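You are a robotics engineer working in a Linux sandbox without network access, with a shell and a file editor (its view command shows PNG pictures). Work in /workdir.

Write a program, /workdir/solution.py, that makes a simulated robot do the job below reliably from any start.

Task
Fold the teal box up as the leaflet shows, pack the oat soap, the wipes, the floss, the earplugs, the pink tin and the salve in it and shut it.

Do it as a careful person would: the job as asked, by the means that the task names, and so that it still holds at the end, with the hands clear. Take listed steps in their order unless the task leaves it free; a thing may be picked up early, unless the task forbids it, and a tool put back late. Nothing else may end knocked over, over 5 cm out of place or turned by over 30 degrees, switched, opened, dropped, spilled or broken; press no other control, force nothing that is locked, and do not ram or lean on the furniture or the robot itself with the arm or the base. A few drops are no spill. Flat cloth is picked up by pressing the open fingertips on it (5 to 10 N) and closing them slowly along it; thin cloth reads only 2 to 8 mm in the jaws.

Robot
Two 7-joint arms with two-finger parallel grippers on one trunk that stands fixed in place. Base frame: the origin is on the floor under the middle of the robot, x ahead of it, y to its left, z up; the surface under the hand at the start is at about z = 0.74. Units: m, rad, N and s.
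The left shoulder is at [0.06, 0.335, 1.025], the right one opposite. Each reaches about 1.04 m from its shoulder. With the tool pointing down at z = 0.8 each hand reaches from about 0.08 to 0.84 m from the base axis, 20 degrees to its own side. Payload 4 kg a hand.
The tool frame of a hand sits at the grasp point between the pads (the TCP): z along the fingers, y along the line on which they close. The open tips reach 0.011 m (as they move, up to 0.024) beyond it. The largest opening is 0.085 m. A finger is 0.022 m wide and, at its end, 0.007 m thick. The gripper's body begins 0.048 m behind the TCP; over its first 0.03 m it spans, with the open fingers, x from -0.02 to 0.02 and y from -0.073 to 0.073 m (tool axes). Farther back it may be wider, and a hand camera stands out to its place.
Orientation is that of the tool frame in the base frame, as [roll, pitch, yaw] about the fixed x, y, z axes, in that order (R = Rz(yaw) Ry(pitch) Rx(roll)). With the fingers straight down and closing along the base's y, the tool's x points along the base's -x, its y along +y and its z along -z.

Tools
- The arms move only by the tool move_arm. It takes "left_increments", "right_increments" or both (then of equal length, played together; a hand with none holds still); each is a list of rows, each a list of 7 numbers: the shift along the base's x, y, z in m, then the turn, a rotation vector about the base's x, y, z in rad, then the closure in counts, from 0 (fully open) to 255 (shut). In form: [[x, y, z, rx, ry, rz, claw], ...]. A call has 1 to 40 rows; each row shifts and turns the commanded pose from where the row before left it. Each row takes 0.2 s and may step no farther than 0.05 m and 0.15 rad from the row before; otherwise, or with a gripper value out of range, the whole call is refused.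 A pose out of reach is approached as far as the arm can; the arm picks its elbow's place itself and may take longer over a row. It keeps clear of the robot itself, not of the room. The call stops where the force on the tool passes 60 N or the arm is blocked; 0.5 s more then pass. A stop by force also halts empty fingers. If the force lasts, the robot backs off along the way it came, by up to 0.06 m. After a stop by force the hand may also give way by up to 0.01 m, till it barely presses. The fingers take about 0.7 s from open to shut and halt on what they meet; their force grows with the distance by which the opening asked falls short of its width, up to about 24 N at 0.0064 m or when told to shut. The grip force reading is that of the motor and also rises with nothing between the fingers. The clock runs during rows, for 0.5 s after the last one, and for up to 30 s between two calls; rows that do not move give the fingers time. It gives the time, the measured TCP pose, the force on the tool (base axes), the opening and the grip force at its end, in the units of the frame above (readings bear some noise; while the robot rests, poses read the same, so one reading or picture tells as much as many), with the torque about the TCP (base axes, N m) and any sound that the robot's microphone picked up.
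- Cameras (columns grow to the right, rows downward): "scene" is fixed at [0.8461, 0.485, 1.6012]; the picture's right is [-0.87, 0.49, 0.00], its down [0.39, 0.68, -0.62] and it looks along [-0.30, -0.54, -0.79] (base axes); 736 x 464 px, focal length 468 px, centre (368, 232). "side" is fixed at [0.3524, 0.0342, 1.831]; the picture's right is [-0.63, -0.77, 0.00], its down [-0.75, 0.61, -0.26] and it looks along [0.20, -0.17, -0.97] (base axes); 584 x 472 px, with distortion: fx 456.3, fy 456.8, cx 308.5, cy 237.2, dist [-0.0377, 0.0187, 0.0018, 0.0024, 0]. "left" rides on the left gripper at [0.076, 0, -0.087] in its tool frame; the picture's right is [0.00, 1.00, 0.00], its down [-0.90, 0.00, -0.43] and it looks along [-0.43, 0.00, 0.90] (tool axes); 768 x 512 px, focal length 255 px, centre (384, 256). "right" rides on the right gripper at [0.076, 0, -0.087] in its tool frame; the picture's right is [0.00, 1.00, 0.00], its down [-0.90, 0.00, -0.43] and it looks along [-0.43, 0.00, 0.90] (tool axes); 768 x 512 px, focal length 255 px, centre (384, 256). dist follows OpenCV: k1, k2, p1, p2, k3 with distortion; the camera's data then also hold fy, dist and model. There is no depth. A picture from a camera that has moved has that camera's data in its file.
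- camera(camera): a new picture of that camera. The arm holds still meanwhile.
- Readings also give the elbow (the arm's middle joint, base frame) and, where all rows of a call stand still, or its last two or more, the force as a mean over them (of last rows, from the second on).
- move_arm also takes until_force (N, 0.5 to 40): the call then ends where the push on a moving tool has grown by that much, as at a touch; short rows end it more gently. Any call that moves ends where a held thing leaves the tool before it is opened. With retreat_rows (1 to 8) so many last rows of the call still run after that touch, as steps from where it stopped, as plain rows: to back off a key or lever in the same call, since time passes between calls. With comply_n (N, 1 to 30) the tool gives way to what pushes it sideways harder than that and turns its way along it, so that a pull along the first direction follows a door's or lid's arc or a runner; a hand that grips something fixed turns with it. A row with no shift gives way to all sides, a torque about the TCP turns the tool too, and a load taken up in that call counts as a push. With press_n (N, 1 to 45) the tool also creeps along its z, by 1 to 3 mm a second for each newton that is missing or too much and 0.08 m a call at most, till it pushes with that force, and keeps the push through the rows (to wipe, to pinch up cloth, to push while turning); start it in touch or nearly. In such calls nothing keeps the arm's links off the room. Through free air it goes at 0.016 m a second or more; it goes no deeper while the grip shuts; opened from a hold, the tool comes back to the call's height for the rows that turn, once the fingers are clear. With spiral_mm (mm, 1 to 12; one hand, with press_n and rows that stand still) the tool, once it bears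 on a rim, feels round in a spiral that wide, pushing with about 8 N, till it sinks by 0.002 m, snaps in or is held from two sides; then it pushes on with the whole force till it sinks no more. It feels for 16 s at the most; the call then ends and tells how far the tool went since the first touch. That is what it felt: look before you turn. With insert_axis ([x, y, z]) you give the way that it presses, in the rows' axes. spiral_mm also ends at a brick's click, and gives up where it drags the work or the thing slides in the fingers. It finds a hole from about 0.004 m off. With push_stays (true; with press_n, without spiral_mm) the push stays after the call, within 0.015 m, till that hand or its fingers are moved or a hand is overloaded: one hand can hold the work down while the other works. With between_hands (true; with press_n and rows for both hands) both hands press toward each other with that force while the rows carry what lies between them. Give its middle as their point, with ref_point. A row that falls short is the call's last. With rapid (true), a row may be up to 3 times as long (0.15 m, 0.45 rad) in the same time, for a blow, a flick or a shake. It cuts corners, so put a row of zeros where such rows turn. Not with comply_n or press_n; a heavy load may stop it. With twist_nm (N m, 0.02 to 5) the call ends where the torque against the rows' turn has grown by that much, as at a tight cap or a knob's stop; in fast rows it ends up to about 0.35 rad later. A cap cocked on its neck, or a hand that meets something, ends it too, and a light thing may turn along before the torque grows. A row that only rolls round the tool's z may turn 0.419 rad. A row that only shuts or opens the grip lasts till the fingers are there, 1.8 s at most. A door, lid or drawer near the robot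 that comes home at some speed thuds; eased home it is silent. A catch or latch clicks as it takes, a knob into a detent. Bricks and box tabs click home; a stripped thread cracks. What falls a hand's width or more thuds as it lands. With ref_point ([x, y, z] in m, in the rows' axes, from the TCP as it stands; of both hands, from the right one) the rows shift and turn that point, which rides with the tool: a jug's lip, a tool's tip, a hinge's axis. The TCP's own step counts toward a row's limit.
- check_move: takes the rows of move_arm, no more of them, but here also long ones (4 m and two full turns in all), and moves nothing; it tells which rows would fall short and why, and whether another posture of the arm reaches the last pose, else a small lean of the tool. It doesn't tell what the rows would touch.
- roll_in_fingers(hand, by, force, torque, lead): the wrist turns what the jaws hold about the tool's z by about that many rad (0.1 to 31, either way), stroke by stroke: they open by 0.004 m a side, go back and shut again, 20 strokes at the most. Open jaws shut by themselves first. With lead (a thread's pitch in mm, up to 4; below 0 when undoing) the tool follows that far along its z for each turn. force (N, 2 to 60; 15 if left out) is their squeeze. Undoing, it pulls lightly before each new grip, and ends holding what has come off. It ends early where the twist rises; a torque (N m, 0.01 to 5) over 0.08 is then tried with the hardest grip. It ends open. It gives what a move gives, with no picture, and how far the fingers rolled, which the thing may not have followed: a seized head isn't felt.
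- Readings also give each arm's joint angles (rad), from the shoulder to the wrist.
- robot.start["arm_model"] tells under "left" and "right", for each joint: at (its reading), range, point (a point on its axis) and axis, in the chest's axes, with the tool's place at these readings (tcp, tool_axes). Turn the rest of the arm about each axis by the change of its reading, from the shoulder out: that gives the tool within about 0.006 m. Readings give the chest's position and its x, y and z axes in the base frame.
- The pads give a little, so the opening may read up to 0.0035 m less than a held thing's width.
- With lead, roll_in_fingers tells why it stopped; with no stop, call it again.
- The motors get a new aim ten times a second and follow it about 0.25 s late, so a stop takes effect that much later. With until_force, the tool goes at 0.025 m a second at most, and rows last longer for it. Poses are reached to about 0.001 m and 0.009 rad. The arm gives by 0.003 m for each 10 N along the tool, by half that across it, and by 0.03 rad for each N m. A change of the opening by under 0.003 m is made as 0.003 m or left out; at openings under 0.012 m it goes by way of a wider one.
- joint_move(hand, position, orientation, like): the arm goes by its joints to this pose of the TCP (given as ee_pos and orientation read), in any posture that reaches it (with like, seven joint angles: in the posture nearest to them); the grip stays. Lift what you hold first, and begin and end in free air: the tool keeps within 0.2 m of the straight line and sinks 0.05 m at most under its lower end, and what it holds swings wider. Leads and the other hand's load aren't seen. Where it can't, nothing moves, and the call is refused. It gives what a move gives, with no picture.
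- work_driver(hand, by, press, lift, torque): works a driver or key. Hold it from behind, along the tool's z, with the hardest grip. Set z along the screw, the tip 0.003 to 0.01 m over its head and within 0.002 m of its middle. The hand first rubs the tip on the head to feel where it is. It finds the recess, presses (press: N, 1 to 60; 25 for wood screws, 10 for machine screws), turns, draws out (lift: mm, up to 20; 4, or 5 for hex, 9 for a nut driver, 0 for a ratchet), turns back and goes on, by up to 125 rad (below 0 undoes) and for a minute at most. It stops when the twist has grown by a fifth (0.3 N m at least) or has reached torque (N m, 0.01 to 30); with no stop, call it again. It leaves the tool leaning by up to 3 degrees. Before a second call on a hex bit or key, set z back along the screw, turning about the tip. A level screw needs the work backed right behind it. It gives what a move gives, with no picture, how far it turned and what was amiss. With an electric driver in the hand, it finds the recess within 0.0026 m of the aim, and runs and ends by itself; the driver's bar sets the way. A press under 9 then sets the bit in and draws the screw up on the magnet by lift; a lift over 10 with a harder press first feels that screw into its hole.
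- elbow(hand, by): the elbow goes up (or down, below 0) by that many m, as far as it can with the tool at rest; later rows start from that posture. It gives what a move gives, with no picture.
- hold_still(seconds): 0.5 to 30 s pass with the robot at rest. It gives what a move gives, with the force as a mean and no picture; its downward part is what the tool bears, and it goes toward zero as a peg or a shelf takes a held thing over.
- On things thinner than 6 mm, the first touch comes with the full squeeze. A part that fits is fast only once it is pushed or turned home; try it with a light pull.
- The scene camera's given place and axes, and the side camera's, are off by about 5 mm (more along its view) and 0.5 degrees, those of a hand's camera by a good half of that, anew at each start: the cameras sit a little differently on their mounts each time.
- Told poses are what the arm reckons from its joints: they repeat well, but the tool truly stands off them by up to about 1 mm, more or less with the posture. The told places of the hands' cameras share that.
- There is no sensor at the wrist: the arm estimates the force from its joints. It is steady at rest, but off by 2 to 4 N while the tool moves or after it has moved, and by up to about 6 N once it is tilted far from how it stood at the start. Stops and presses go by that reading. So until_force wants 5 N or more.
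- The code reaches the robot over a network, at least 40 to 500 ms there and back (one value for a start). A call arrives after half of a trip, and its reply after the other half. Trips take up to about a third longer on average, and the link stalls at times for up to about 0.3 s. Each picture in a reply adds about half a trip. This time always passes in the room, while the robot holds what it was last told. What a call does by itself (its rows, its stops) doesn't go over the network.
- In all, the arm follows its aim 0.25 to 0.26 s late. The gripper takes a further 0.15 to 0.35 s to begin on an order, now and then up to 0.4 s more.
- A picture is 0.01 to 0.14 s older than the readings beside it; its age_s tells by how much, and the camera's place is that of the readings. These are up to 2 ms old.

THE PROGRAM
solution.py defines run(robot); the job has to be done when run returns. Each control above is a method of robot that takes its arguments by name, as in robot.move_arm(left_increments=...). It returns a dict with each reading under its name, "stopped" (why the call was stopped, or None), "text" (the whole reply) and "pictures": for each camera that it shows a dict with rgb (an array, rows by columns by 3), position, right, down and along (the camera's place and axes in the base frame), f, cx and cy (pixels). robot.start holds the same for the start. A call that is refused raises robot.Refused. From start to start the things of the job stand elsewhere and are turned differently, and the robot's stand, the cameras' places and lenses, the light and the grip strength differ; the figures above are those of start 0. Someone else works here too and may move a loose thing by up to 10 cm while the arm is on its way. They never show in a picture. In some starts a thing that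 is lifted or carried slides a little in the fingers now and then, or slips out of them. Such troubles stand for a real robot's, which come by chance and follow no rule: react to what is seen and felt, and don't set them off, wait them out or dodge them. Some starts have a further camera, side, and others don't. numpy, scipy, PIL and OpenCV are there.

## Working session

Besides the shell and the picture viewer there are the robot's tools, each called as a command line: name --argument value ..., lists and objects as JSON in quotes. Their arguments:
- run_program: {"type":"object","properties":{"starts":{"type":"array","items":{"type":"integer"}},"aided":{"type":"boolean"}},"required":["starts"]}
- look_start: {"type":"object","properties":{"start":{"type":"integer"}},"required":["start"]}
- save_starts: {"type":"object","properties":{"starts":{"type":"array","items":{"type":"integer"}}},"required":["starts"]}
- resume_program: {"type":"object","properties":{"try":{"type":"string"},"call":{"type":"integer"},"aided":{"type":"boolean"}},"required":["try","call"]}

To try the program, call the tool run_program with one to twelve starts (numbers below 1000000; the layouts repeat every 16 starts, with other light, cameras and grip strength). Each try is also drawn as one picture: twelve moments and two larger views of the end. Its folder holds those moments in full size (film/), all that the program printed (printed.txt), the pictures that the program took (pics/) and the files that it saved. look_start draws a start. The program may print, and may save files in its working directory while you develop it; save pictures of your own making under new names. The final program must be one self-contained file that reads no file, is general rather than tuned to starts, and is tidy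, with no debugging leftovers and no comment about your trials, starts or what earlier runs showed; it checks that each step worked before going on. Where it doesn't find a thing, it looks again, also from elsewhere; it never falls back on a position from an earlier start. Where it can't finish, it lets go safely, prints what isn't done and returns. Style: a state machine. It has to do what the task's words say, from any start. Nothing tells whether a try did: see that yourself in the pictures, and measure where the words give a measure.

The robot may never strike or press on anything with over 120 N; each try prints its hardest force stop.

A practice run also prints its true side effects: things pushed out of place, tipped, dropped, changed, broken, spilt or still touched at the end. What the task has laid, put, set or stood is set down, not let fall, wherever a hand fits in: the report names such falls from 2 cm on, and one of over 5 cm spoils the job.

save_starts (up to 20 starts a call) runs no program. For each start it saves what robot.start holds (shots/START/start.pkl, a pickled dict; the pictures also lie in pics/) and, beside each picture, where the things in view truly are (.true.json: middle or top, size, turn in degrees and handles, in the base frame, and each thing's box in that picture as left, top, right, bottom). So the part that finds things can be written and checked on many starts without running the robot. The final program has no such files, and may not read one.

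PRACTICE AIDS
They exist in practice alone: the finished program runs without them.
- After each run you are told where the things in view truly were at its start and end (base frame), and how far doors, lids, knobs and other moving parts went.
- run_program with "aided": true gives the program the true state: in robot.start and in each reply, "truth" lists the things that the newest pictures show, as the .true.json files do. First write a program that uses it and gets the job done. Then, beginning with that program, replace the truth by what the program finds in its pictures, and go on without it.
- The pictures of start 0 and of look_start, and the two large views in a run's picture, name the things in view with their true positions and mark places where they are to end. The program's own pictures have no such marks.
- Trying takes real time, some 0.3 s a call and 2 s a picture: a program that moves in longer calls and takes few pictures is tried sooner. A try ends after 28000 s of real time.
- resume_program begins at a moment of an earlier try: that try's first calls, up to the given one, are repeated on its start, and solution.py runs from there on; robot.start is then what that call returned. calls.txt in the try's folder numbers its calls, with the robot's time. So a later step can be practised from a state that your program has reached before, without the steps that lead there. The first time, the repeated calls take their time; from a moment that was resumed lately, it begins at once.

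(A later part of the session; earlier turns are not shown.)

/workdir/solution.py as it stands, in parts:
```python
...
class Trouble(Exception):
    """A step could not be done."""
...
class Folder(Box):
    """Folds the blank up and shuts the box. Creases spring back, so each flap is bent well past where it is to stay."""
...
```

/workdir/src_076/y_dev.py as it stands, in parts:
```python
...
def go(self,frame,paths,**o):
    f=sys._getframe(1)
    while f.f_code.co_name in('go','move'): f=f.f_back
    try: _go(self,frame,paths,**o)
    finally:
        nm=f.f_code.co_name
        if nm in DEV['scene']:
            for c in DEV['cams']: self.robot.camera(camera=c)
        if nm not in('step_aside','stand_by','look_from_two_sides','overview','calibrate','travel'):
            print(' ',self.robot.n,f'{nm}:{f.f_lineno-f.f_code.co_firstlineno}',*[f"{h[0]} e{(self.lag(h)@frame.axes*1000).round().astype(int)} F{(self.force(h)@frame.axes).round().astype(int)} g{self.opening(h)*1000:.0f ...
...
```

View /workdir/v/a.png

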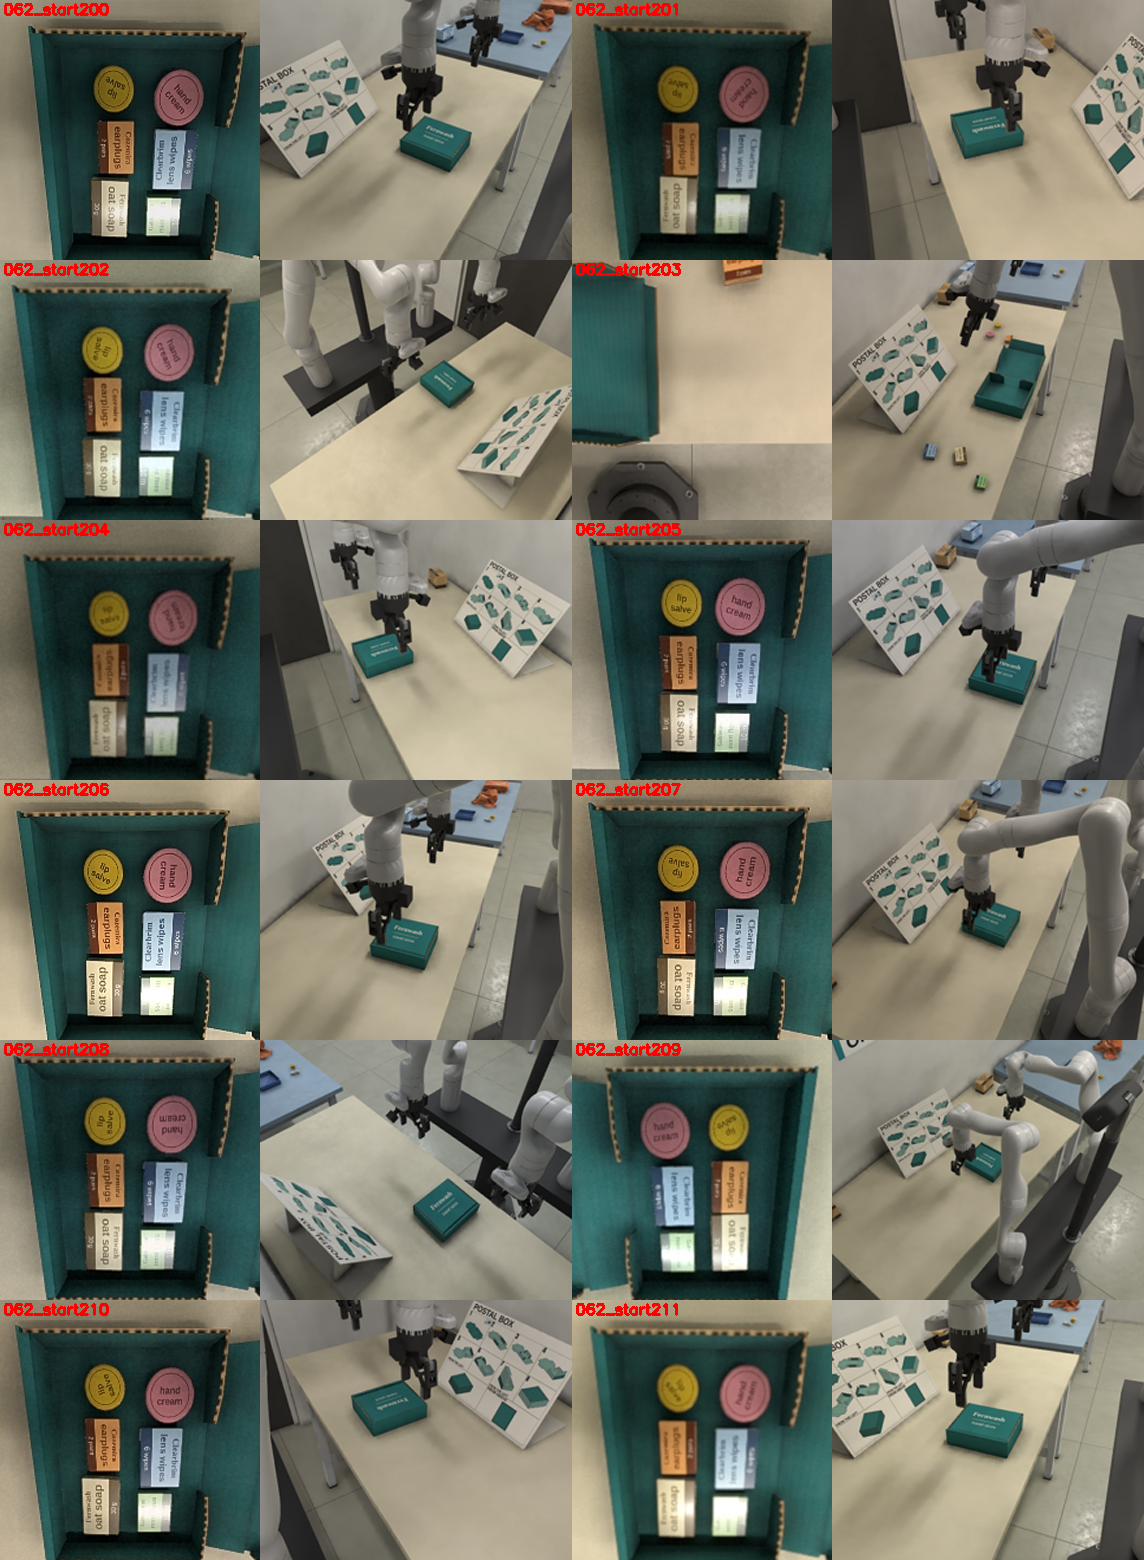

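```bash
cd /workdir; cat src/a_head.py src/c_blank.py src/g_pack.py
```

```text
"""Folds a postal box from its flat blank, packs six small things in it and shuts it."""
import re
from collections import Counter
from contextlib import suppress
from dataclasses import astuple, dataclass, replace
from itertools import product

import cv2
import numpy as np
from scipy.ndimage import maximum_filter1d, minimum_filter1d
from scipy.optimize import least_squares
from scipy.spatial import cKDTree
from scipy.spatial.transform import Rotation

UP = np.array([0.0, 0.0, 1.0])
HANDS = ("left", "right")


class Trouble(Exception):
    """A step could not be done."""


class Lost(Trouble):
    """The box was not found where it was looked for."""


class Missing(Trouble):
    """A thing was not found where it was looked for."""


def cos(degrees):
    return np.cos(np.radians(degrees))


def sin(degrees):
    return np.sin(np.radians(degrees))


def unit(vector):
    return np.asarray(vector, float) / np.linalg.norm(vector)


# ---------------------------------------------------------------- the box and the things

TABLE_Z = 0.74

# The blank in its own frame: the origin in the middle of the box's floor, y toward the lid.
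CARD = 0.003
SIDE_X, WALL_HEIGHT = 0.0914, 0.0532
EAR_Y = 0.0734
FRONT_Y, RIM_WIDTH, INNER_HEIGHT = -0.0768, 0.0069, 0.0521
BACK_Y, LID_Y, FLAP_Y = 0.0765, 0.1297, 0.2725
FLAP_LENGTH = 0.0448
WING_X, WING_LENGTH = 0.087, 0.0438
RIM_Y, RIM_Z = -0.0733, 0.0562

# The free edges of the flat blank's parts on its +x half; the card lies to the left of each line.
OUTLINE = {
    "front wall": [(0, -0.1886), (0.034, -0.1886), (0.035, -0.1916), (0.066, -0.1916), (0.067, -0.1886),
                   (0.086, -0.1886), (0.089, -0.1365)],
    "front ears": [(0.0948, -0.1333), (0.1326, -0.1333), (0.1425, -0.1136), (0.1425, -0.0742)],
    "sides": [(0.1446, -0.0742), (0.1446, 0.0742)],
    "back ears": [(0.1425, 0.0742), (0.1425, 0.1136), (0.1326, 0.1333), (0.105, 0.1333)],
    "wings": [(0.1105, 0.1487), (0.1222, 0.1667), (0.1318, 0.1859), (0.1318, 0.2483), (0.088, 0.2654)],
    "lid flap": [(0.082, 0.2725), (0.07, 0.3173), (0, 0.3173)],
}
# The upper edges of the standing walls, as they show from above the box.
WALL_TOPS = [[(0, -0.0783), (0.085, -0.0783)], [(0.0899, -0.065), (0.0899, 0.065)]]


def open_box_floor(y):
    """The height of the box's floor, and of the back wall and lid that slope up from it while the box is packed."""
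    return CARD + 0.62 * np.clip(y - BACK_Y, 0, None)


@dataclass(frozen=True)
class Thing:
    """A thing to pack: its size, its colours as in View.tint, its place in the box, and what a sighting must score."""
    name: str
    size: tuple
    round: bool
    colours: tuple
    slot: tuple
    least_score: float = 0.8

    @property
    def stances(self):
        """Its length, width and height for each of the faces that it can stand on."""
        return sorted({(*sorted(np.delete(self.size, up).tolist())[::-1], self.size[up]) for up in range(3)})


THINGS = (
    Thing("oat soap", (0.056, 0.036, 0.020), False, ((-0.75, 0.14, -0.30),), (0.045, -0.021), least_score=0.6),
    Thing("wipes", (0.052, 0.038, 0.018), False, ((-0.11, -0.20, 0.24), (-0.85, -0.33, 0.39)), (0.0, 0.029)),
    Thing("floss", (0.040, 0.034, 0.017), False, ((-0.1, -0.22, -0.15), (-0.9, -0.39, -0.14)), (0.053, 0.029)),
    Thing("earplugs", (0.044, 0.032, 0.020), False, ((-0.23, 0.26, -0.25), (-0.9, 0.44, -0.30)), (-0.012, -0.021)),
    Thing("pink tin", (0.042, 0.042, 0.018), True, ((-0.2, 0.35, 0.18),), (-0.054, 0.029)),
    Thing("salve", (0.034, 0.034, 0.018), True, ((-0.45, 0.13, -0.95), (-0.25, 0.11, -0.55)), (-0.058, -0.021)),
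)
TEAL = (-0.6, -0.69, 0.12)
# The card, the table, and what else lies about: pale, grey and dark.
OTHER_COLOURS = (TEAL, (-0.35, -0.35, 0.06), (-0.2, 0.0, 0.0), (-0.3, -0.03, 0.12), (0.2, -0.06, 0.07),
                 (-1.6, -0.03, 0.08))


# ---------------------------------------------------------------- moving the things

CARRYING_HEIGHT, STRIDE = 0.028, 0.03
TIP_OVERLAP = 0.012
CLEAR_X, CLEAR_Y = 0.16, 0.36  # a hand passes the open lid this far beside the box's middle, and this far behind it
LID_SHIFT = 0.22  # drawing the box this far toward its front bares the table under its lid


def hand_hull(gap):
    """Points on the underside of a hand and its camera, and between its fingertips, in tool axes."""
    tip, half = tip_reach(gap), gap / 2
    profile = [(0.011, 0, tip), (0.011, half + 0.006, tip), (0.012, half + 0.015, tip - 0.024),
               (0.02, half + 0.033, -0.03), (0.02, 0.073, -0.05)]
    fingers = np.vstack([np.linspace(first, last, 6) for first, last in zip(profile, profile[1:])])
    behind = [((0.088, 0.022, -0.08), (0.097, 0.022, -0.11)), ((-0.058, 0.015, -0.08), (-0.058, 0.015, -0.13)),
              ((0.07, 0.045, -0.14), (-0.04, 0.04, -0.16))]
    points = np.vstack([*(fingers * (x, 1, 1) for x in (-1, 0, 1)), *(np.linspace(*ends, 4) for ends in behind)])
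    return np.vstack([points, points * (1, -1, 1)])


@dataclass(frozen=True)
class Grasp:
    """A way to take a thing.

    width: what the jaws close on; rise: how far above the thing's foot the fingertips are;
    fit_to_pack: the hand is upright and closes across the width of a thing that lies level.
    """
    hand: str
    grip: Grip
    width: float
    rise: float
    fit_to_pack: bool


class Packer:
    """Finds the things, moves them out of the way and packs them."""

    def __init__(self, box, table, sightings):
        self.box, self.arms, self.table, self.sightings = box, box.arms, table, sightings
        self.packed, self.dropped, self.held = set(), set(), None
        self.covered, self.sought_under_lid = set(), set()
        self.regrips_left = dict.fromkeys(THINGS, 2)

    def local(self, place):
        return self.box.frame.from_base(place)

    def by_box(self, place, margin):
        """Whether a place is within a margin of the box and its open lid, once they stand off the table."""
        x, y, _ = self.local(place)
        return self.box.begun and abs(x) < SIDE_X + margin and FRONT_Y - margin < y < FLAP_Y + margin

    def in_box(self, thing):
        x, y, _ = self.local(self.sightings[thing].place)
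        return abs(x) < SIDE_X and FRONT_Y < y < BACK_Y

    def find_box(self, hand):
        """Finds the box anew, and with it the packed things. Gives the hand's view."""
        before, view = self.box.frame, self.box.locate_walls(hand)
        for thing in self.packed:
            last, now = self.sightings[thing], self.box.frame
            self.sightings[thing] = replace(last, place=now.to_base(before.from_base(last.place)),
                                            yaw=last.yaw + now.yaw - before.yaw)
        return view

    def obstacle_heights(self, points, but):
        """How high the leaflet, the box and the other things stand under these points."""
        heights = np.clip(2 * (points[:, 0] - self.table.depth_at(points[:, 1])), 0, None)
        for thing, sighting in self.sightings.items():
            if thing is not but:
                outside = np.abs(turned(points - sighting.place, -sighting.yaw)) - np.divide(sighting.size[:2], 2)
                heights = np.maximum(heights, (outside < 0.002).all(axis=1) * sighting.top)
        return np.maximum(heights, self.box.heights(points))

    def under_lid(self, thing):
        seen = self.sightings[thing]
        return self.by_box(seen.place, 0.03) and self.local(seen.place)[1] > 0.1 and seen.foot < CARD

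    def floors(self, place):
        """The heights at which a thing may lie at a place.

        By the box it may lean on a wall, or lie on another thing, on the lid or under the lid.
        """
        if not self.by_box(place, 0.02):
            return [0.0]
        floor = open_box_floor(self.local(place)[1])
        return [floor, floor + 0.01, floor + 0.02, *([0.0] if floor > 0.01 else [])]

    def may_lie(self, thing):
        """A test for the places where this thing may be: on the table or in the box, but not where another one is."""
        others = cKDTree([seen.place for other, seen in self.sightings.items() if other is not thing])
        return lambda points: self.table.holds(points) * (others.query(points)[0] > 0.016)

    def sight(self, views, thing, span, sizes, floors):
        """A sighting of a thing near its last place, or None. One that was dropped may show its plain underside."""
        query = (views, thing, self.sightings[thing].place, span, self.may_lie(thing), sizes, floors)
        seen = sight_thing(*query)
        if seen or thing not in self.dropped:
            return seen
        for view in views:
            view.mark_strange(self.table.points[self.table.bare])
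        seen = sight_thing(*query)
        return seen if seen and seen.score > 1.05 and self.table.holds(seen.place, speck=3) else None

    def look_from_two_sides(self, thing, hand, height, span):
        last = self.sightings[thing].place
        x, y, _ = self.local(last)
        if self.by_box(last, 0.15):
            height = max(height, LOOKING_HEIGHT)
        views = []
        for aside in np.multiply((0.35, -0.35), height * self.box.side_of(hand)):
            stations = [Grip(x + 0.05 + height * sin(lean), y + aside, height, lean_x=lean, gap=MAX_GAP)
                        for lean in (0, 15, 30)]
            station = next((grip for grip in stations if within_reach(hand, self.box.frame, grip)), stations[-1])
            self.box.go(hand, *([] if views else self.box.over(hand, station, LOOKING_HEIGHT)), station)
            views.append(self.arms.view(hand))
        return self.sight(views, thing, span, thing.stances, self.floors)

    def look_for(self, thing):
        """Looks where the thing was last, then farther round, then all over the table. Gives the hand that saw it."""
        for height, span in ((0.13, 0.11), (0.25, 0.25), (0.13, 0.05)):
            hand = "left" if self.sightings[thing].place[1] > 0 else "right"
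            self.box.step_aside(self.box.other(hand))
            seen = self.look_from_two_sides(thing, hand, height, span)
            if seen:
                self.sightings[thing] = seen
                return hand
            if height > LOOKING_HEIGHT:
                self.sightings.update(find_things(self.arms, overview(self.arms, SURVEY), [thing], self.may_lie(thing)))
        raise Missing(f"cannot see the {thing.name}")

    def still_there(self, thing, view):
        """A new sighting of a thing that lies about where it was thought to, or None."""
        last = self.sightings[thing]
        seen = self.sight([view], thing, 0.01, [last.size], lambda _: [last.foot])
        return seen if seen and np.linalg.norm(seen.place - last.place) < 0.015 else None

    def grasps(self, thing, hand):
        """The ways to take a thing, each with its awkwardness. lean is along the pads, cant across them."""
        sighting, frame = self.sightings[thing], self.box.frame
        x, y, _ = self.local(sighting.place)
        disc = thing.round and sighting.size == thing.size
        for turn in range(0, 360, 15 if disc else 90):
            heading = (frame.yaw if disc else sighting.yaw) + turn
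            spin = (side_of_robot(hand) * (heading - frame.yaw)) % 360
            if not 70 <= spin <= 290:
                continue
            along, across = ([cos(angle), sin(angle)] @ frame.axes[:2, :2] for angle in (heading, heading + 90))
            crosswise = not disc and turn % 180 != 0
            width = sighting.size[0 if crosswise else 1]
            for lean, cant, shift, room in product((0, -10, 10, -20, 20, -30, 30), (0, -6, 6, -12, 12),
                                                   (0, -0.008, 0.008), (0.024, 0.009)):
                rise = max(sighting.size[2] - TIP_OVERLAP - width / 2 * sin(abs(cant)), 0.005)
                grip = Grip(x, y, sighting.foot + rise, spin, *(lean * along + cant * across), width + room)
                plain = not (lean or crosswise or shift) and abs(cant) < 10 and sighting.foot < 2 * CARD
                awkward = abs(lean) + 3 * abs(cant) + 25 * crosswise + 2000 * abs(shift) + 15 * (room < 0.02)
                yield awkward + abs(spin - 180) / 50, Grasp(hand, grip.moved(*shift * along), width, rise, plain)

    def hull(self, hand, grip):
        place, axes = tool_pose(hand, self.box.frame, grip)
        return place + hand_hull(grip.gap) @ axes.T

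    def depths(self, points, thing):
        """How deep these points lie in anything but this thing."""
        return self.obstacle_heights(points, thing) - (points[:, 2] - TABLE_Z)

    def plan_grasp(self, thing, hand):
        """The plainest grasp that the arm reaches and that keeps the hand clear of everything else."""
        best, least = None, np.inf
        for awkward, grasp in sorted(self.grasps(thing, hand), key=lambda option: option[0]):
            if awkward >= least:
                break
            if all(within_reach(hand, self.box.frame, grasp.grip.moved(z=up)) for up in (0, 0.05)):
                cost = awkward + 30 * np.sum(self.depths(self.hull(hand, grasp.grip), thing) > 0)
                if cost < least:
                    best, least = grasp, cost
        if not best:
            raise Trouble(f"cannot reach the {thing.name}")
        return best

    def pick(self, thing, hand):
        """Takes the thing, after a last look from right above it. Gives the grasp."""
        seen, grasp = self.sightings[thing], self.plan_grasp(thing, hand)
        hover = grasp.grip.but(z=seen.top + 0.035, gap=MAX_GAP)
        hover = hover.moved(z=max(self.depths(self.hull(hand, hover), thing).max() + 0.01, 0))
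        hemmed_in = self.by_box(seen.place, 0.08)
        self.box.go(hand, *self.box.over(hand, hover, LOOKING_HEIGHT if hemmed_in else 0.06), hover)
        again = self.still_there(thing, self.arms.view(hand))
        if not again:
            raise Trouble(f"cannot see the {thing.name} in the same place as before")
        grasp = replace(grasp, grip=grasp.grip.moved(*(again.place - seen.place) @ self.box.frame.axes / 2))
        self.box.go(hand, grasp.grip.but(z=hover.z if hemmed_in else seen.top + 0.008))
        if not self.arms.move(self.box.frame, {hand: [grasp.grip]}, until_force=12):
            short = self.box.grip(hand).z - grasp.grip.z
            if short > TIP_OVERLAP / 2:
                raise Trouble(f"the fingers do not get round the {thing.name}")
            grasp = replace(grasp, grip=grasp.grip.moved(z=short), rise=grasp.rise + short)
        self.box.go(hand, grasp.grip.but(gap=0))
        if abs(self.arms.opening(hand) - grasp.width) > 0.007:
            raise Trouble(f"did not get hold of the {thing.name}")
        self.held = thing, grasp, self.box.frame
        return grasp

    def way_through(self, corners, thing, grasp, goal):
        """A way for a held thing, no higher than it and the hand need to clear what is below."""
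        start, goal = grasp.grip.but(z=grasp.rise, gap=grasp.width), goal.but(z=grasp.rise, gap=grasp.width)
        corners = np.array([(start.x, start.y), *corners, (goal.x, goal.y)])
        run = np.cumsum([0, *np.linalg.norm(np.diff(corners, axis=0), axis=1)])
        count = int(max(run[-1] / STRIDE, abs(goal.spin - start.spin) / 6)) + 2
        values = np.linspace(astuple(start), astuple(goal), count)
        values[:, :2] = np.transpose([np.interp(np.linspace(0, run[-1], count), run, axis) for axis in corners.T])
        path, lifts = [Grip(*row) for row in values], []
        for grip in path:
            underside = self.box.frame.to_base(grid((grip.x, grip.y), 0.035, 0.007, 0).reshape(-1, 3))
            lifts.append(self.depths(np.vstack([self.hull(grasp.hand, grip), underside]), thing).max() + 0.012)
        lifts = np.maximum(maximum_filter1d(lifts, 3), CARRYING_HEIGHT)
        slope = STRIDE * np.abs(np.subtract.outer(range(count), range(count)))
        return [grip.moved(z=lift) for grip, lift in zip(path, np.max(lifts - slope, axis=1))]

    def way_to(self, thing, grasp, goal):
        """The way within reach, straight or round the lid, on which a held thing has least far to fall."""
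        def risk(path):
            return sum(grip.z ** 2 + (not within_reach(grasp.hand, self.box.frame, grip)) for grip in path)

        lanes = [x for x in (-CLEAR_X, CLEAR_X) if self.box.pose[0] - x > self.table.near + 0.05]
        detours = [[(x, first), (x, last)] for x in lanes for last in (goal.y, 0.07, 0.11, 0.15)
                   for first in (last, CLEAR_Y)]
        path = min((self.way_through(corners, thing, grasp, goal) for corners in ([], *detours)), key=risk)
        return [*path, path[-1], goal.moved(z=CARRYING_HEIGHT)]

    def carry(self, thing, grasp, path):
        """Carries the held thing. Wherever that ends, it is to be looked for under the hand."""
        try:
            self.box.go(grasp.hand, *[grip.but(gap=0) for grip in path], step=1.5 * STRIDE, carrying=True)
        finally:
            last, tool = self.sightings[thing], self.arms.pose(grasp.hand)[0]
            foot = TABLE_Z + self.floors(tool)[0]
            self.sightings[thing] = replace(last, place=np.array([*tool[:2], foot + last.size[2] / 2]))
        if self.arms.opening(grasp.hand) < grasp.width - 0.01:
            raise Trouble(f"the {thing.name} slipped out of the jaws")

    def set_down(self, thing, grasp, goal):
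        """Carries the held thing to a grip, lowers it till it is there or touches, and lets go of it."""
        hand = grasp.hand
        self.carry(thing, grasp, self.way_to(thing, grasp, goal))
        if not self.arms.move(self.box.frame, {hand: [goal.but(gap=0)]}, carrying=True, until_force=12):
            goal = self.box.grip(hand)
        if self.arms.opening(hand) < grasp.width - 0.01:
            raise Trouble(f"the {thing.name} slipped out of the jaws")
        opened = goal.but(gap=self.arms.opening(hand) + 0.008)
        self.box.go(hand, opened)
        self.held = None
        self.box.go(hand, opened.but(z=0.075))

    def put_back(self):
        """Sets a thing that is still in a hand down where it was taken."""
        if not self.held:
            return
        (thing, grasp, frame), self.held = self.held, None
        if self.arms.opening(grasp.hand) < grasp.width - 0.01:
            self.dropped.add(thing)
            return
        x, y, _ = self.local(frame.to_base([grasp.grip.x, grasp.grip.y, 0]))
        self.set_down(thing, replace(grasp, grip=self.box.grip(grasp.hand)), grasp.grip.but(x=x, y=y))

    def park(self, thing, grasp, is_free):
        """Sets the held thing down at the nearest roomy place for which is_free holds."""
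        here = self.sightings[thing].place
        places = self.table.roomy_places()
        fine = is_free(places) & (places[:, 0] < 0.70) & (places[:, 1] * side_of_robot(grasp.hand) > 0.12)
        fine &= self.table.depth_at(places[:, 1]) - places[:, 0] > 0.10
        for other, sighting in self.sightings.items():
            fine &= (np.linalg.norm(places - sighting.place, axis=1) > 0.095) | (other is thing)
        if not fine.any():
            raise Trouble(f"there is no room for the {thing.name}")
        x, y, _ = self.local(places[fine][np.argmin(np.linalg.norm(places[fine] - here, axis=1))])
        self.set_down(thing, grasp, grasp.grip.but(x=x, y=y, z=grasp.rise))

    def park_aside(self, thing, grasp, *frames):
        """Sets the held thing down well away from the box, wherever of these frames that stands in."""
        def is_free(places):
            x, y, _ = np.transpose([frame.from_base(places) for frame in frames])
            return np.all((np.abs(x) > 0.2) | (y < -0.2) | (y > CLEAR_Y), axis=1)

        self.park(thing, grasp, is_free)

    def fetch(self, thing, home):
        """Looks for a thing while the box stands aside, and takes it away from the box's home frame."""
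        with suppress(Missing):
            self.park_aside(thing, self.pick(thing, self.look_for(thing)), self.box.frame, home)
        self.covered.remove(thing)
        self.sought_under_lid.add(thing)

    def pack(self, thing):
        """Puts the thing in its place in the box, or first where it can be taken as that needs.

        One that lies under the lid, or may do so, is left there for now. One that fell into the box is taken up again
        and set down properly, if the fingers get round it.
        """
        try:
            hand = self.look_for(thing)
        except Missing:
            if thing not in self.sought_under_lid:
                self.covered.add(thing)
            elif self.by_box(self.sightings[thing].place, 0):
                print(f"The {thing.name} left the hand over the box and is nowhere on the table: taken as packed.")
                self.packed.add(thing)
            else:
                raise
            return
        if self.under_lid(thing):
            self.covered.add(thing)
            return
        if self.in_box(thing):
            if not self.regrips_left[thing]:
                self.packed.add(thing)
                return
            self.regrips_left[thing] -= 1
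        grasp = self.pick(thing, hand)
        if not grasp.fit_to_pack:
            self.park_aside(thing, grasp, self.box.frame)
            return
        x, y = thing.slot
        self.set_down(thing, grasp, Grip(x, y, CARD + grasp.rise, lean_y=-5 * np.sign(y)))
        self.regrips_left[thing] = 0
        seen = self.still_there(thing, self.find_box(hand))
        if seen and self.in_box(thing):
            self.sightings[thing] = seen
            self.packed.add(thing)
```

```bash
cd /workdir; cat src/d_vision.py; cat lint.py; python3 lint.py
```

```text
# ---------------------------------------------------------------- vision

CLEAR_ROWS = 270
MOUNT_SPREAD = np.array([0.003] * 3 + [0.006] * 3)


def is_teal(tint):
    return (np.hypot(tint[..., 1] - TEAL[1], tint[..., 2] - TEAL[2]) < 0.3).astype(np.float32)


class View:
    """A hand camera's picture. mount holds the shift and the turn by which that camera sits off its told place."""

    def __init__(self, picture, mount):
        self.mount = mount
        self.told_place = np.array(picture["position"])
        self.told_axes = np.array([picture[name] for name in ("right", "down", "along")]).T
        self.focal, self.centre = picture["f"], np.array([picture["cx"], picture["cy"]]) - 0.5
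        rgb = cv2.GaussianBlur(picture["rgb"].astype(np.float32), (0, 0), 0.7)
        red, green, blue = np.log(rgb + 8).transpose(2, 0, 1)
        tint = np.dstack([(red + green + blue) / 3, red - green, blue - green])
        pale = tint[:CLEAR_ROWS].reshape(-1, 3)
        pale = pale[np.argsort(np.hypot(pale[:, 1] - 0.05, pale[:, 2] + 0.2) - 0.3 * pale[:, 0])[:len(pale) // 5]]
        self.tint = tint - np.median(pale, axis=0)  # brightness, redness and blueness against the table's
        self.greenness = rgb[..., 1] - rgb[..., 0] * np.exp(-np.median(pale[:, 1]))
        self.teal = is_teal(self.tint)
        self.strange = np.zeros_like(self.teal)

    def camera(self, mount=None):
        mount = self.mount if mount is None else mount
        turn = Rotation.from_rotvec(mount[3:]).as_matrix()
        return self.told_place + self.told_axes @ mount[:3], self.told_axes @ turn

    def pixels(self, points):
        place, axes = self.camera()
        seen = (points - place) @ axes
        return self.centre + self.focal * seen[..., :2] / np.maximum(seen[..., 2:], 1e-3)

    def bare_table(self, seeds):
        """1 on the smooth, table-coloured areas that hold many of the seed points, else 0."""
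        slope = np.gradient(cv2.GaussianBlur(self.tint, (0, 0), 1.0) * (1, 2, 2), axis=(0, 1))
        slope, plain = np.linalg.norm(slope, axis=(0, 3)), np.hypot(self.tint[..., 1], self.tint[..., 2]) < 0.12
        smooth = plain & (slope < max(0.016, 2.5 * np.median(slope[:CLEAR_ROWS][plain[:CLEAR_ROWS]])))
        smooth = cv2.morphologyEx(smooth.astype(np.uint8), cv2.MORPH_OPEN, np.ones((5, 5)))
        areas = cv2.connectedComponents(smooth, connectivity=4)[1].astype(np.float32)
        met = self.sample(areas, seeds[None])
        names, counts = np.unique(met[met > 0], return_counts=True)
        return np.isin(areas, names[counts > 0.15 * counts.sum()]).astype(np.float32)

    def mark_strange(self, seeds):
        """Lets all that is neither table nor card pass for a side of a thing that lacks the thing's colours."""
        self.strange = (1 - self.bare_table(seeds)) * (1 - self.teal)

    def points(self, pixels, height, mount=None):
        """Where the rays of these pixels meet a level plane."""
        place, axes = self.camera(mount)
        rays = np.column_stack([(pixels - self.centre) / self.focal, np.ones(len(pixels))]) @ axes.T
        return place + rays * (height - place[2]) / rays[:, 2:]

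    def sample(self, image, points):
        """An image's values at a grid of points; NaN where they are out of view or behind the open gripper."""
        pixels = self.pixels(points).astype(np.float32)
        column, row = pixels[..., 0], pixels[..., 1]
        values = cv2.remap(image, column, row, cv2.INTER_LINEAR, borderMode=cv2.BORDER_REPLICATE)
        aside = np.abs(column - self.centre[0])
        values[(row < 1) | (aside > self.centre[0] - 1) | (row > np.where(aside < 80, 400, CLEAR_ROWS + 15))] = np.nan
        return values


def grid(centre, half, step, height):
    """Points of a level rectangle round a centre; x grows along its rows' first index, y along the second."""
    counts = np.ceil(np.broadcast_to(half, 2) / step).astype(int)
    x, y = np.meshgrid(*[c + step * np.arange(-n, n + 1) for c, n in zip(centre[:2], counts)], indexing="ij")
    return np.dstack([x, y, np.full_like(x, height)])


def turned(points, degrees):
    return np.asarray(points)[..., :2] @ np.array([[cos(degrees), sin(degrees)], [-sin(degrees), cos(degrees)]])


def best_place(points, margin, yaws, probes):
    """Slides a template over a grid. probes(yaw) lists its (map, offset) pairs, whose values are summed.

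    Gives the best sum, its place and its yaw.
    """
    step = points[1, 0, 0] - points[0, 0, 0]
    border = int(np.ceil(margin / step))
    rows, columns = np.array(points.shape[:2]) - 2 * border
    best = (-np.inf, None, None)
    for yaw in yaws:
        total = np.zeros((rows, columns), np.float32)
        for image, offset in probes(yaw):
            row, column = border + np.round(offset / step).astype(int)
            total += image[row:row + rows, column:column + columns]
        row, column = np.unravel_index(total.argmax(), total.shape)
        if total[row, column] > best[0]:
            best = (float(total[row, column]), points[row + border, column + border], yaw)
    return best


class Edges:
    """Level edges of the card, alike on both its halves, as points with outward normals."""

    def __init__(self, lines, height):
        points, normals = [], []
        for line in np.array([pair for line in lines for pair in zip(line, line[1:])]):
            length, way = np.linalg.norm(line[1] - line[0]), unit(line[1] - line[0])
            for along in np.arange(0.004, length - 0.003, 0.005):
                points.append(line[0] + along * way)
                normals.append((way[1], -way[0]))
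        self.points = np.vstack([points, np.multiply(points, (-1, 1))])
        self.normals = np.vstack([normals, np.multiply(normals, (-1, 1))])
        self.height = TABLE_Z + height

    def search(self, views, centre, span, yaws):
        """The rough pose (x, y, yaw) at which these edges part teal from other colours best."""
        margin = np.linalg.norm(self.points, axis=1).max() + 0.01
        points = grid(centre, margin + np.asarray(span), 0.005, self.height)
        seen = np.array([view.sample(view.teal, points) - 0.5 for view in views])
        inside = cv2.blur(np.nansum(seen, axis=0) / np.maximum(np.isfinite(seen).sum(axis=0), 1), (3, 3))
        inside = inside.astype(np.float32)
        sides = ((inside, self.points - 0.008 * self.normals), (-inside, self.points + 0.008 * self.normals))
        _, place, yaw = best_place(points, margin, yaws, lambda yaw: [
            (image, offset) for image, offsets in sides for offset in turned(offsets[::2], yaw)])
        return np.array([place[0], place[1], yaw])

    def trace(self, view, pose, reach):
        """Finds these edges in a view, within reach of where the pose puts them: their indices and pixels."""
        steps = np.linspace(-1.5 * reach, 1.5 * reach, 61)
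        places, normals = pose[:2] + turned(self.points, pose[2]), turned(self.normals, pose[2])
        across = places[:, None] + normals[:, None] * steps[:, None]
        across = np.dstack([across, np.full(across.shape[:2], self.height)])
        greenness, teal = view.sample(view.greenness, across), view.sample(view.teal, across)
        found, offsets = [], []
        for index in np.flatnonzero(np.isfinite(greenness).all(axis=1)):
            fall = -np.gradient(greenness[index])
            peak = 10 + np.argmax(fall[10:-10])
            if teal[index, :peak - 5].mean() > 0.5 > teal[index, peak + 6:].mean():
                weights = np.clip(fall - fall[peak] / 3, 0, None) * (np.abs(np.arange(61) - peak) <= 10)
                found.append(index)
                offsets.append(weights @ steps / weights.sum())
        found = np.array(found, int)
        hits = places[found] + normals[found] * np.array(offsets)[:, None]
        return found, view.pixels(np.column_stack([hits, np.full(len(hits), self.height)]))

    def misses(self, view, found, pixels, pose, mount=None):
        hits = view.points(pixels, self.height, mount)[:, :2]
        return np.sum((turned(hits - pose[:2], -pose[2]) - self.points[found]) * self.normals[found], axis=1)

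    def fit(self, views, pose, mounts=()):
        """Refines a pose, and with it the given camera mounts. Gives the pose and the share of the edges seen there."""
        def mount_of(view, values):
            return next((values[3 + 6 * i:9 + 6 * i] for i, mount in enumerate(mounts) if mount is view.mount), None)

        for reach in (0.014, 0.007, 0.005):
            traces = [self.trace(view, pose, reach) for view in views]

            def residuals(values):
                misses = np.concatenate([self.misses(view, *trace, values[:3], mount_of(view, values))
                                         for view, trace in zip(views, traces)]) / (reach / 6)
                return np.concatenate([0.3 * np.sign(misses) * np.sqrt(np.log1p(misses ** 2)),
                                       (values[:3] - pose) * (10, 10, 0.03),
                                       (values[3:].reshape(-1, 6) / MOUNT_SPREAD).ravel()])

            values = least_squares(residuals, np.concatenate([pose, *mounts]), x_scale="jac").x
            pose = values[:3]
            for mount, fitted in zip(mounts, values[3:].reshape(-1, 6)):
                mount[:] = fitted
        agreeing = {index for view, (found, pixels) in zip(views, traces)
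                    for index in found[np.abs(self.misses(view, found, pixels, pose)) < 0.0025]}
        return pose, len(agreeing) / len(self.points)


def flat_edges(parts):
    return Edges([OUTLINE[part] for part in parts], CARD)


@dataclass(frozen=True)
class Sighting:
    """Where a thing lies: its middle, the way of its length, its length, width and height, and how sure that is."""
    place: np.ndarray
    yaw: float
    size: tuple
    score: float

    @property
    def top(self):
        return self.place[2] - TABLE_Z + self.size[2] / 2

    @property
    def foot(self):
        return self.top - self.size[2]


def own_colour(view, points, thing):
    """1 where a thing's colours are the nearest known ones, -1 for those of another thing, else 0."""
    tint = view.sample(view.tint, points)
    palette = [(colour, 0) for colour in OTHER_COLOURS]
    palette += [(colour, 1 if other is thing else -1) for other in THINGS for colour in other.colours]
    distances = [np.sum(((tint - colour) * (0.3, 1, 1)) ** 2, axis=2) for colour, _ in palette]
    values = np.float32([value for _, value in palette])[np.argmin(np.nan_to_num(distances), axis=0)]
    return np.where(values == 0, np.nan_to_num(view.sample(view.strange, points)), values)


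def edge_maps(tint, scale):
    """For every fifth degree, how clearly a rectified picture shows an edge that faces that way."""
    slope_x, slope_y = np.nan_to_num(np.gradient(tint * (1, 2, 2), axis=(0, 1))) * scale
    slopes = [np.linalg.norm(slope_x * cos(angle) + slope_y * sin(angle), axis=2) for angle in range(0, 180, 5)]
    return np.tanh(np.clip(slopes - 1.5 * np.roll(slopes, 18, axis=0), 0, None) / 0.06).astype(np.float32)


def fit_thing(views, thing, size, near, floor):
    """Fits the outline of a thing's top, and that of its foot where it shows, to the sharp edges near a place."""
    cameras = [view.camera()[0] for view in views]
    feet = [(camera - near)[:2] * size[2] / (camera[2] - floor) for camera in cameras]
    margin = np.hypot(*size[:2]) / 2 + np.linalg.norm(feet, axis=1).max()
    points = grid(near, margin + 0.022, 0.001, floor + size[2])
    tints = [view.sample(view.tint, points) for view in views]
    colour = sum(own_colour(view, points, thing) - is_teal(tint) for view, tint in zip(views, tints)) / 4
    edges = [edge_maps(tint, np.linalg.norm(camera - near) / 0.2) / 2 for tint, camera in zip(tints, cameras)]

    disc = thing.round and size[0] == size[1]
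    if disc:
        normals = np.arange(0, 360, 10)
        outline = size[0] / 2 * np.column_stack([cos(normals), sin(normals)])
    else:
        normals = np.repeat((0, 90, 180, 270), 9)
        outline = np.vstack([turned([(1, t) for t in np.linspace(-0.88, 0.88, 9)], a) for a in (0, 90, 180, 270)])
        outline *= np.divide(size[:2], 2)

    def probes(yaw):
        for point, normal in zip(turned(outline, yaw), normals + yaw):
            yield from [(colour, 0.8 * point), (colour, 0.4 * point)]
            for maps, foot in zip(edges, feet):
                edge, shows = maps[int(round(normal / 5)) % 36], foot @ (cos(normal), sin(normal)) > 0.002
                yield from [(edge, point), (edge, point + foot * shows)]

    score, place, yaw = best_place(points, margin, [0] if disc else np.arange(0, 180, 3), probes)
    return Sighting(place - UP * size[2] / 2, yaw, size, score / len(outline) / len(views))


def colour_spots(views, thing, near, span, allowed, floor):
    """The few places within span of a place at which a thing's colours show best, were it lying on this floor."""
    points = grid(near, np.add(span, 0.02), 0.002, TABLE_Z + floor + thing.size[2])
    colour = sum(own_colour(view, points, thing) for view in views) / len(views)
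    response = (cv2.blur(colour, (19, 19)) - 1.5 * cv2.blur(np.maximum(colour, 0), (49, 49))) * allowed(points)
    for _ in range(3):
        row, column = np.unravel_index(response.argmax(), response.shape)
        if response[row, column] > 0.04 and np.linalg.norm(points[row, column, :2] - near[:2]) > 0.008:
            yield points[row, column]
        cv2.circle(response, (int(column), int(row)), 20, 0, -1)


def sight_thing(views, thing, near, span, allowed, sizes=None, floors=lambda place: [0.0]):
    """The best sighting of a thing within span of a place, or None. allowed tells where it may lie.

    sizes lists the ways in which it may stand, floors the heights at which it may do so at a place. The one that
    accounts for the most edges is taken.
    """
    places = [np.array([near[0], near[1], TABLE_Z + floors(near)[0] + thing.size[2]])]
    for floor in {floors(near)[0], min(floors(near))}:
        places += colour_spots(views, thing, near, span, allowed, floor)
    fits = [fit_thing(views, thing, size, place, TABLE_Z + floor)
            for place in places for size in sizes or [thing.size] for floor in floors(place)]
    return max((fit for fit in fits if fit.score > thing.least_score and allowed(fit.place)),
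               key=lambda fit: (fit.score - 0.5) * sum(fit.size[:2]), default=None)
import ast,sys,builtins,symtable
src=open('solution.py').read(); t=ast.parse(src)
names=[n.id for n in ast.walk(t) if isinstance(n,ast.Name) and isinstance(n.ctx,ast.Load)]; attrs=[n.attr for n in ast.walk(t) if isinstance(n,ast.Attribute) and isinstance(n.ctx,ast.Load)]
st=symtable.symtable(src,'s','exec'); G={s.get_name() for s in st.get_symbols() if s.is_assigned() or s.is_imported()}
print('unused globals',[g for g in G if g not in names])
def walk(tb):
    for s in tb.get_symbols():
        n=s.get_name()
        if s.is_global() and n not in G and not hasattr(builtins,n): print('undefined',n,tb.get_name())
        if tb.get_type()=='function' and s.is_local() and not s.is_referenced() and n not in('_','self') and not n.startswith('.') and not any(n in c.get_identifiers() for c in tb.get_children()): print('unused local',n,tb.get_name())
    for c in tb.get_children(): walk(c)
walk(st)
print('unused methods',[f.name for c in t.body if isinstance(c,ast.ClassDef) for f in c.body if isinstance(f,ast.FunctionDef) and f.name not in attrs and f.name!='__init__'])
print('unused attrs',{n.attr for n in ast.walk(t) if isinstance(n,ast.Attribute) and isinstance(n.ctx,ast.Store)}-set(attrs))
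unused globals []
unused local here rows_along
unused local index rows_along
unused local before move
unused local yaw lambda
undefined self top
unused local thing own_colour
unused local tint own_colour
unused local slope_x edge_maps
unused local slope_y edge_maps
unused local place lambda
unused local sizes sight_thing
unused local x overview
unused local y overview
unused local height overview
unused local lean overview
unused local allowed find_things
unused local near_edge slide
unused local view fold_pair
unused local x fold_pair
unused local y fold_pair
unused local half fold_pair
unused local thing may_lie
unused local x look_from_two_sides
unused local y look_from_two_sides
unused local aside look_from_two_sides
unused local places is_free
unused local outline clear_of_work
unused local margin in_the_way
unused local sightings in_the_way
unused local x calibrate
unused local y calibrate
unused local height calibrate
unused local spin calibrate
unused local lean calibrate
unused methods []
unused attrs set()
```

```bash
cd /workdir; grep -H "== shut" runs/061*/log.txt | cut -c1-80; cat > e33.py <<'E'
_tf=Folder.move; _n=[0]
def _mv(self,paths,**o):
    _tf(self,paths,**o)
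    if len(paths)==2 and sys._getframe(1).f_code.co_name=='tuck_flap' and not _n[0]:
        _n[0]=1; raise Trouble('injected')
Folder.move=_mv
E
cat src/[a-y]_*.py e33.py > solution.py; sed -i "s/in('go','move'): f=f.f_back/in('go','move','_mv'): f=f.f_back/" solution.py
```

```text
runs/061_start49/log.txt:== shut call 299 t 548 [0.505, -0.07, 0.741] 3.0 t0 fw=
runs/061_start52/log.txt:== shut call 320 t 581 [0.534, -0.077, 0.741] 1.0 t0 fw
runs/061_start53/log.txt:== shut call 322 t 700 [0.536, 0.098, 0.741] -178.0 t0 
runs/061_start56/log.txt:== shut call 353 t 658 [0.517, 0.084, 0.741] 179.0 t0 b
runs/061_start58/log.txt:== shut call 355 t 625 [0.476, 0.078, 0.741] 180.0 t0 f
runs/061_start60/log.txt:== shut call 336 t 685 [0.527, 0.08, 0.741] 180.0 t0 bw
runs/061_start63/log.txt:== shut call 311 t 648 [0.517, 0.081, 0.741] 178.0 t0 f
```

resume_program --try "061_start49" --call 299 --aided true

```text
start 49: the program ran to its end; ended at 635 s after 40 calls; force stops 0; side effects: none; picture: runs/076_start49/film.png
truly, at the start (base frame, m): teal box middle [0.478, -0.006, 0.741], turned 22.0 degrees; oat soap middle [0.326, 0.403, 0.75], turned 115.0 degrees; teal box inside top [0.478, -0.005, 0.743], turned 22.0 degrees; wipes middle [0.525, 0.462, 0.749], turned 96.0 degrees; floss middle [0.493, 0.351, 0.748], turned -109.0 degrees; earplugs middle [0.527, -0.398, 0.75], turned -104.0 degrees; pink tin middle [0.572, -0.275, 0.749], turned -78.0 degrees; salve middle [0.38, -0.274, 0.749], turned 119.0 degrees; teal box right lid wing middle [0.501, 0.224, 0.741], turned to 0.0 degrees (shut 90.0, open 0.0); teal box lid middle [0.403, 0.18, 0.741], turned to 0.0 degrees (shut 90.0, open 0.0); teal box lid flap middle [0.368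, 0.267, 0.741], turned to 0.0 degrees (shut 90.0, open 0.0); teal box left front ear middle [0.407, -0.145, 0.741], turned to -0.0 degrees (shut 90.0, open 0.0); teal box right back ear middle [0.549, 0.133, 0.741], turned to 0.0 degrees (shut 90.0, open 0.0); teal box front wall middle [0.517, -0.102, 0.741], turned to -0.0 degrees (shut 90.0, open 0.0); teal box wall top middle [0.528, -0.13, 0.741], turned to -0.0 degrees (shut 90.0, open 0.0); teal box left side middle [0.369, -0.05, 0.741], turned to -0.0 degrees (shut 90.0, open 0.0)
truly, at the end (base frame, m): teal box middle [0.506, -0.104, 0.741], turned 3.0 degrees; oat soap middle [0.462, -0.131, 0.753], turned -176.0 degrees; teal box inside top [0.506, -0.102, 0.743], turned 3.0 degrees; wipes middle [0.507, -0.07, 0.752], turned -176.0 degrees; floss middle [0.451, -0.077, 0.751], turned -177.0 degrees; earplugs middle [0.521, -0.123, 0.753], turned -178.0 degrees; pink tin middle [0.558, -0.066, 0.752], turned -80.0 degrees; salve middle [0.566, -0.122, 0.752], turned 119.0 degrees; teal box wall top middle [0.509, -0.178, 0.794], turned to 91.8 degrees (shut 90.0, open 0.0); teal box front wall middle [0.509, -0.181, 0.768], turned to 89.5 degrees (shut 90.0, open 0.0); teal box left front ear middle [0.448, -0.181, 0.767], turned to 89.6 degrees (shut 90.0, open 0.0); teal box inner wall middle [0.509, -0.174, 0.768], turned to 87.5 degrees (shut 90.0, open 0.0); teal box lid flap middle [0.509, -0.169, 0.77], turned to 86.3 degrees (shut 90.0, open 0.0); teal box right front ear middle [0.571, -0.174, 0.768], turned to 89.6 degrees (shut 90.0, open 0.0); teal box back wall middle [0.502, -0.027, 0.768], turned to 87.7 degrees (shut 90.0, open 0.0); teal box left back ear middle [0.44, -0.034, 0.767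], turned to 89.5 degrees (shut 90.0, open 0.0)
truly, parts that move: teal box right lid wing turns from 90 (shut) to 0 (open) degrees: 0 at the start, 0 to 172 on the way, 88.9 at the end; teal box lid turns from 90 (shut) to 0 (open) degrees: 0 at the start, -0.1 to 93.4 on the way, 93.4 at the end; teal box lid flap turns from 90 (shut) to 0 (open) degrees: 0 at the start, 0 to 104.9 on the way, 86.3 at the end; teal box left front ear turns from 90 (shut) to 0 (open) degrees: -0 at the start, -33.1 to 171.3 on the way, 89.6 at the end; teal box right back ear turns from 90 (shut) to 0 (open) degrees: 0 at the start, -28.4 to 172 on the way, 89.5 at the end; teal box front wall turns from 90 (shut) to 0 (open) degrees: -0 at the start, -0.1 to 90.7 on the way, 89.5 at the end; teal box wall top turns from 90 (shut) to 0 (open) degrees: -0 at the start, -0.1 to 93.9 on the way, 91.8 at the end; teal box left side turns from 90 (shut) to 0 (open) degrees: -0 at the start, -0 to 149.5 on the way, 91 at the end
```

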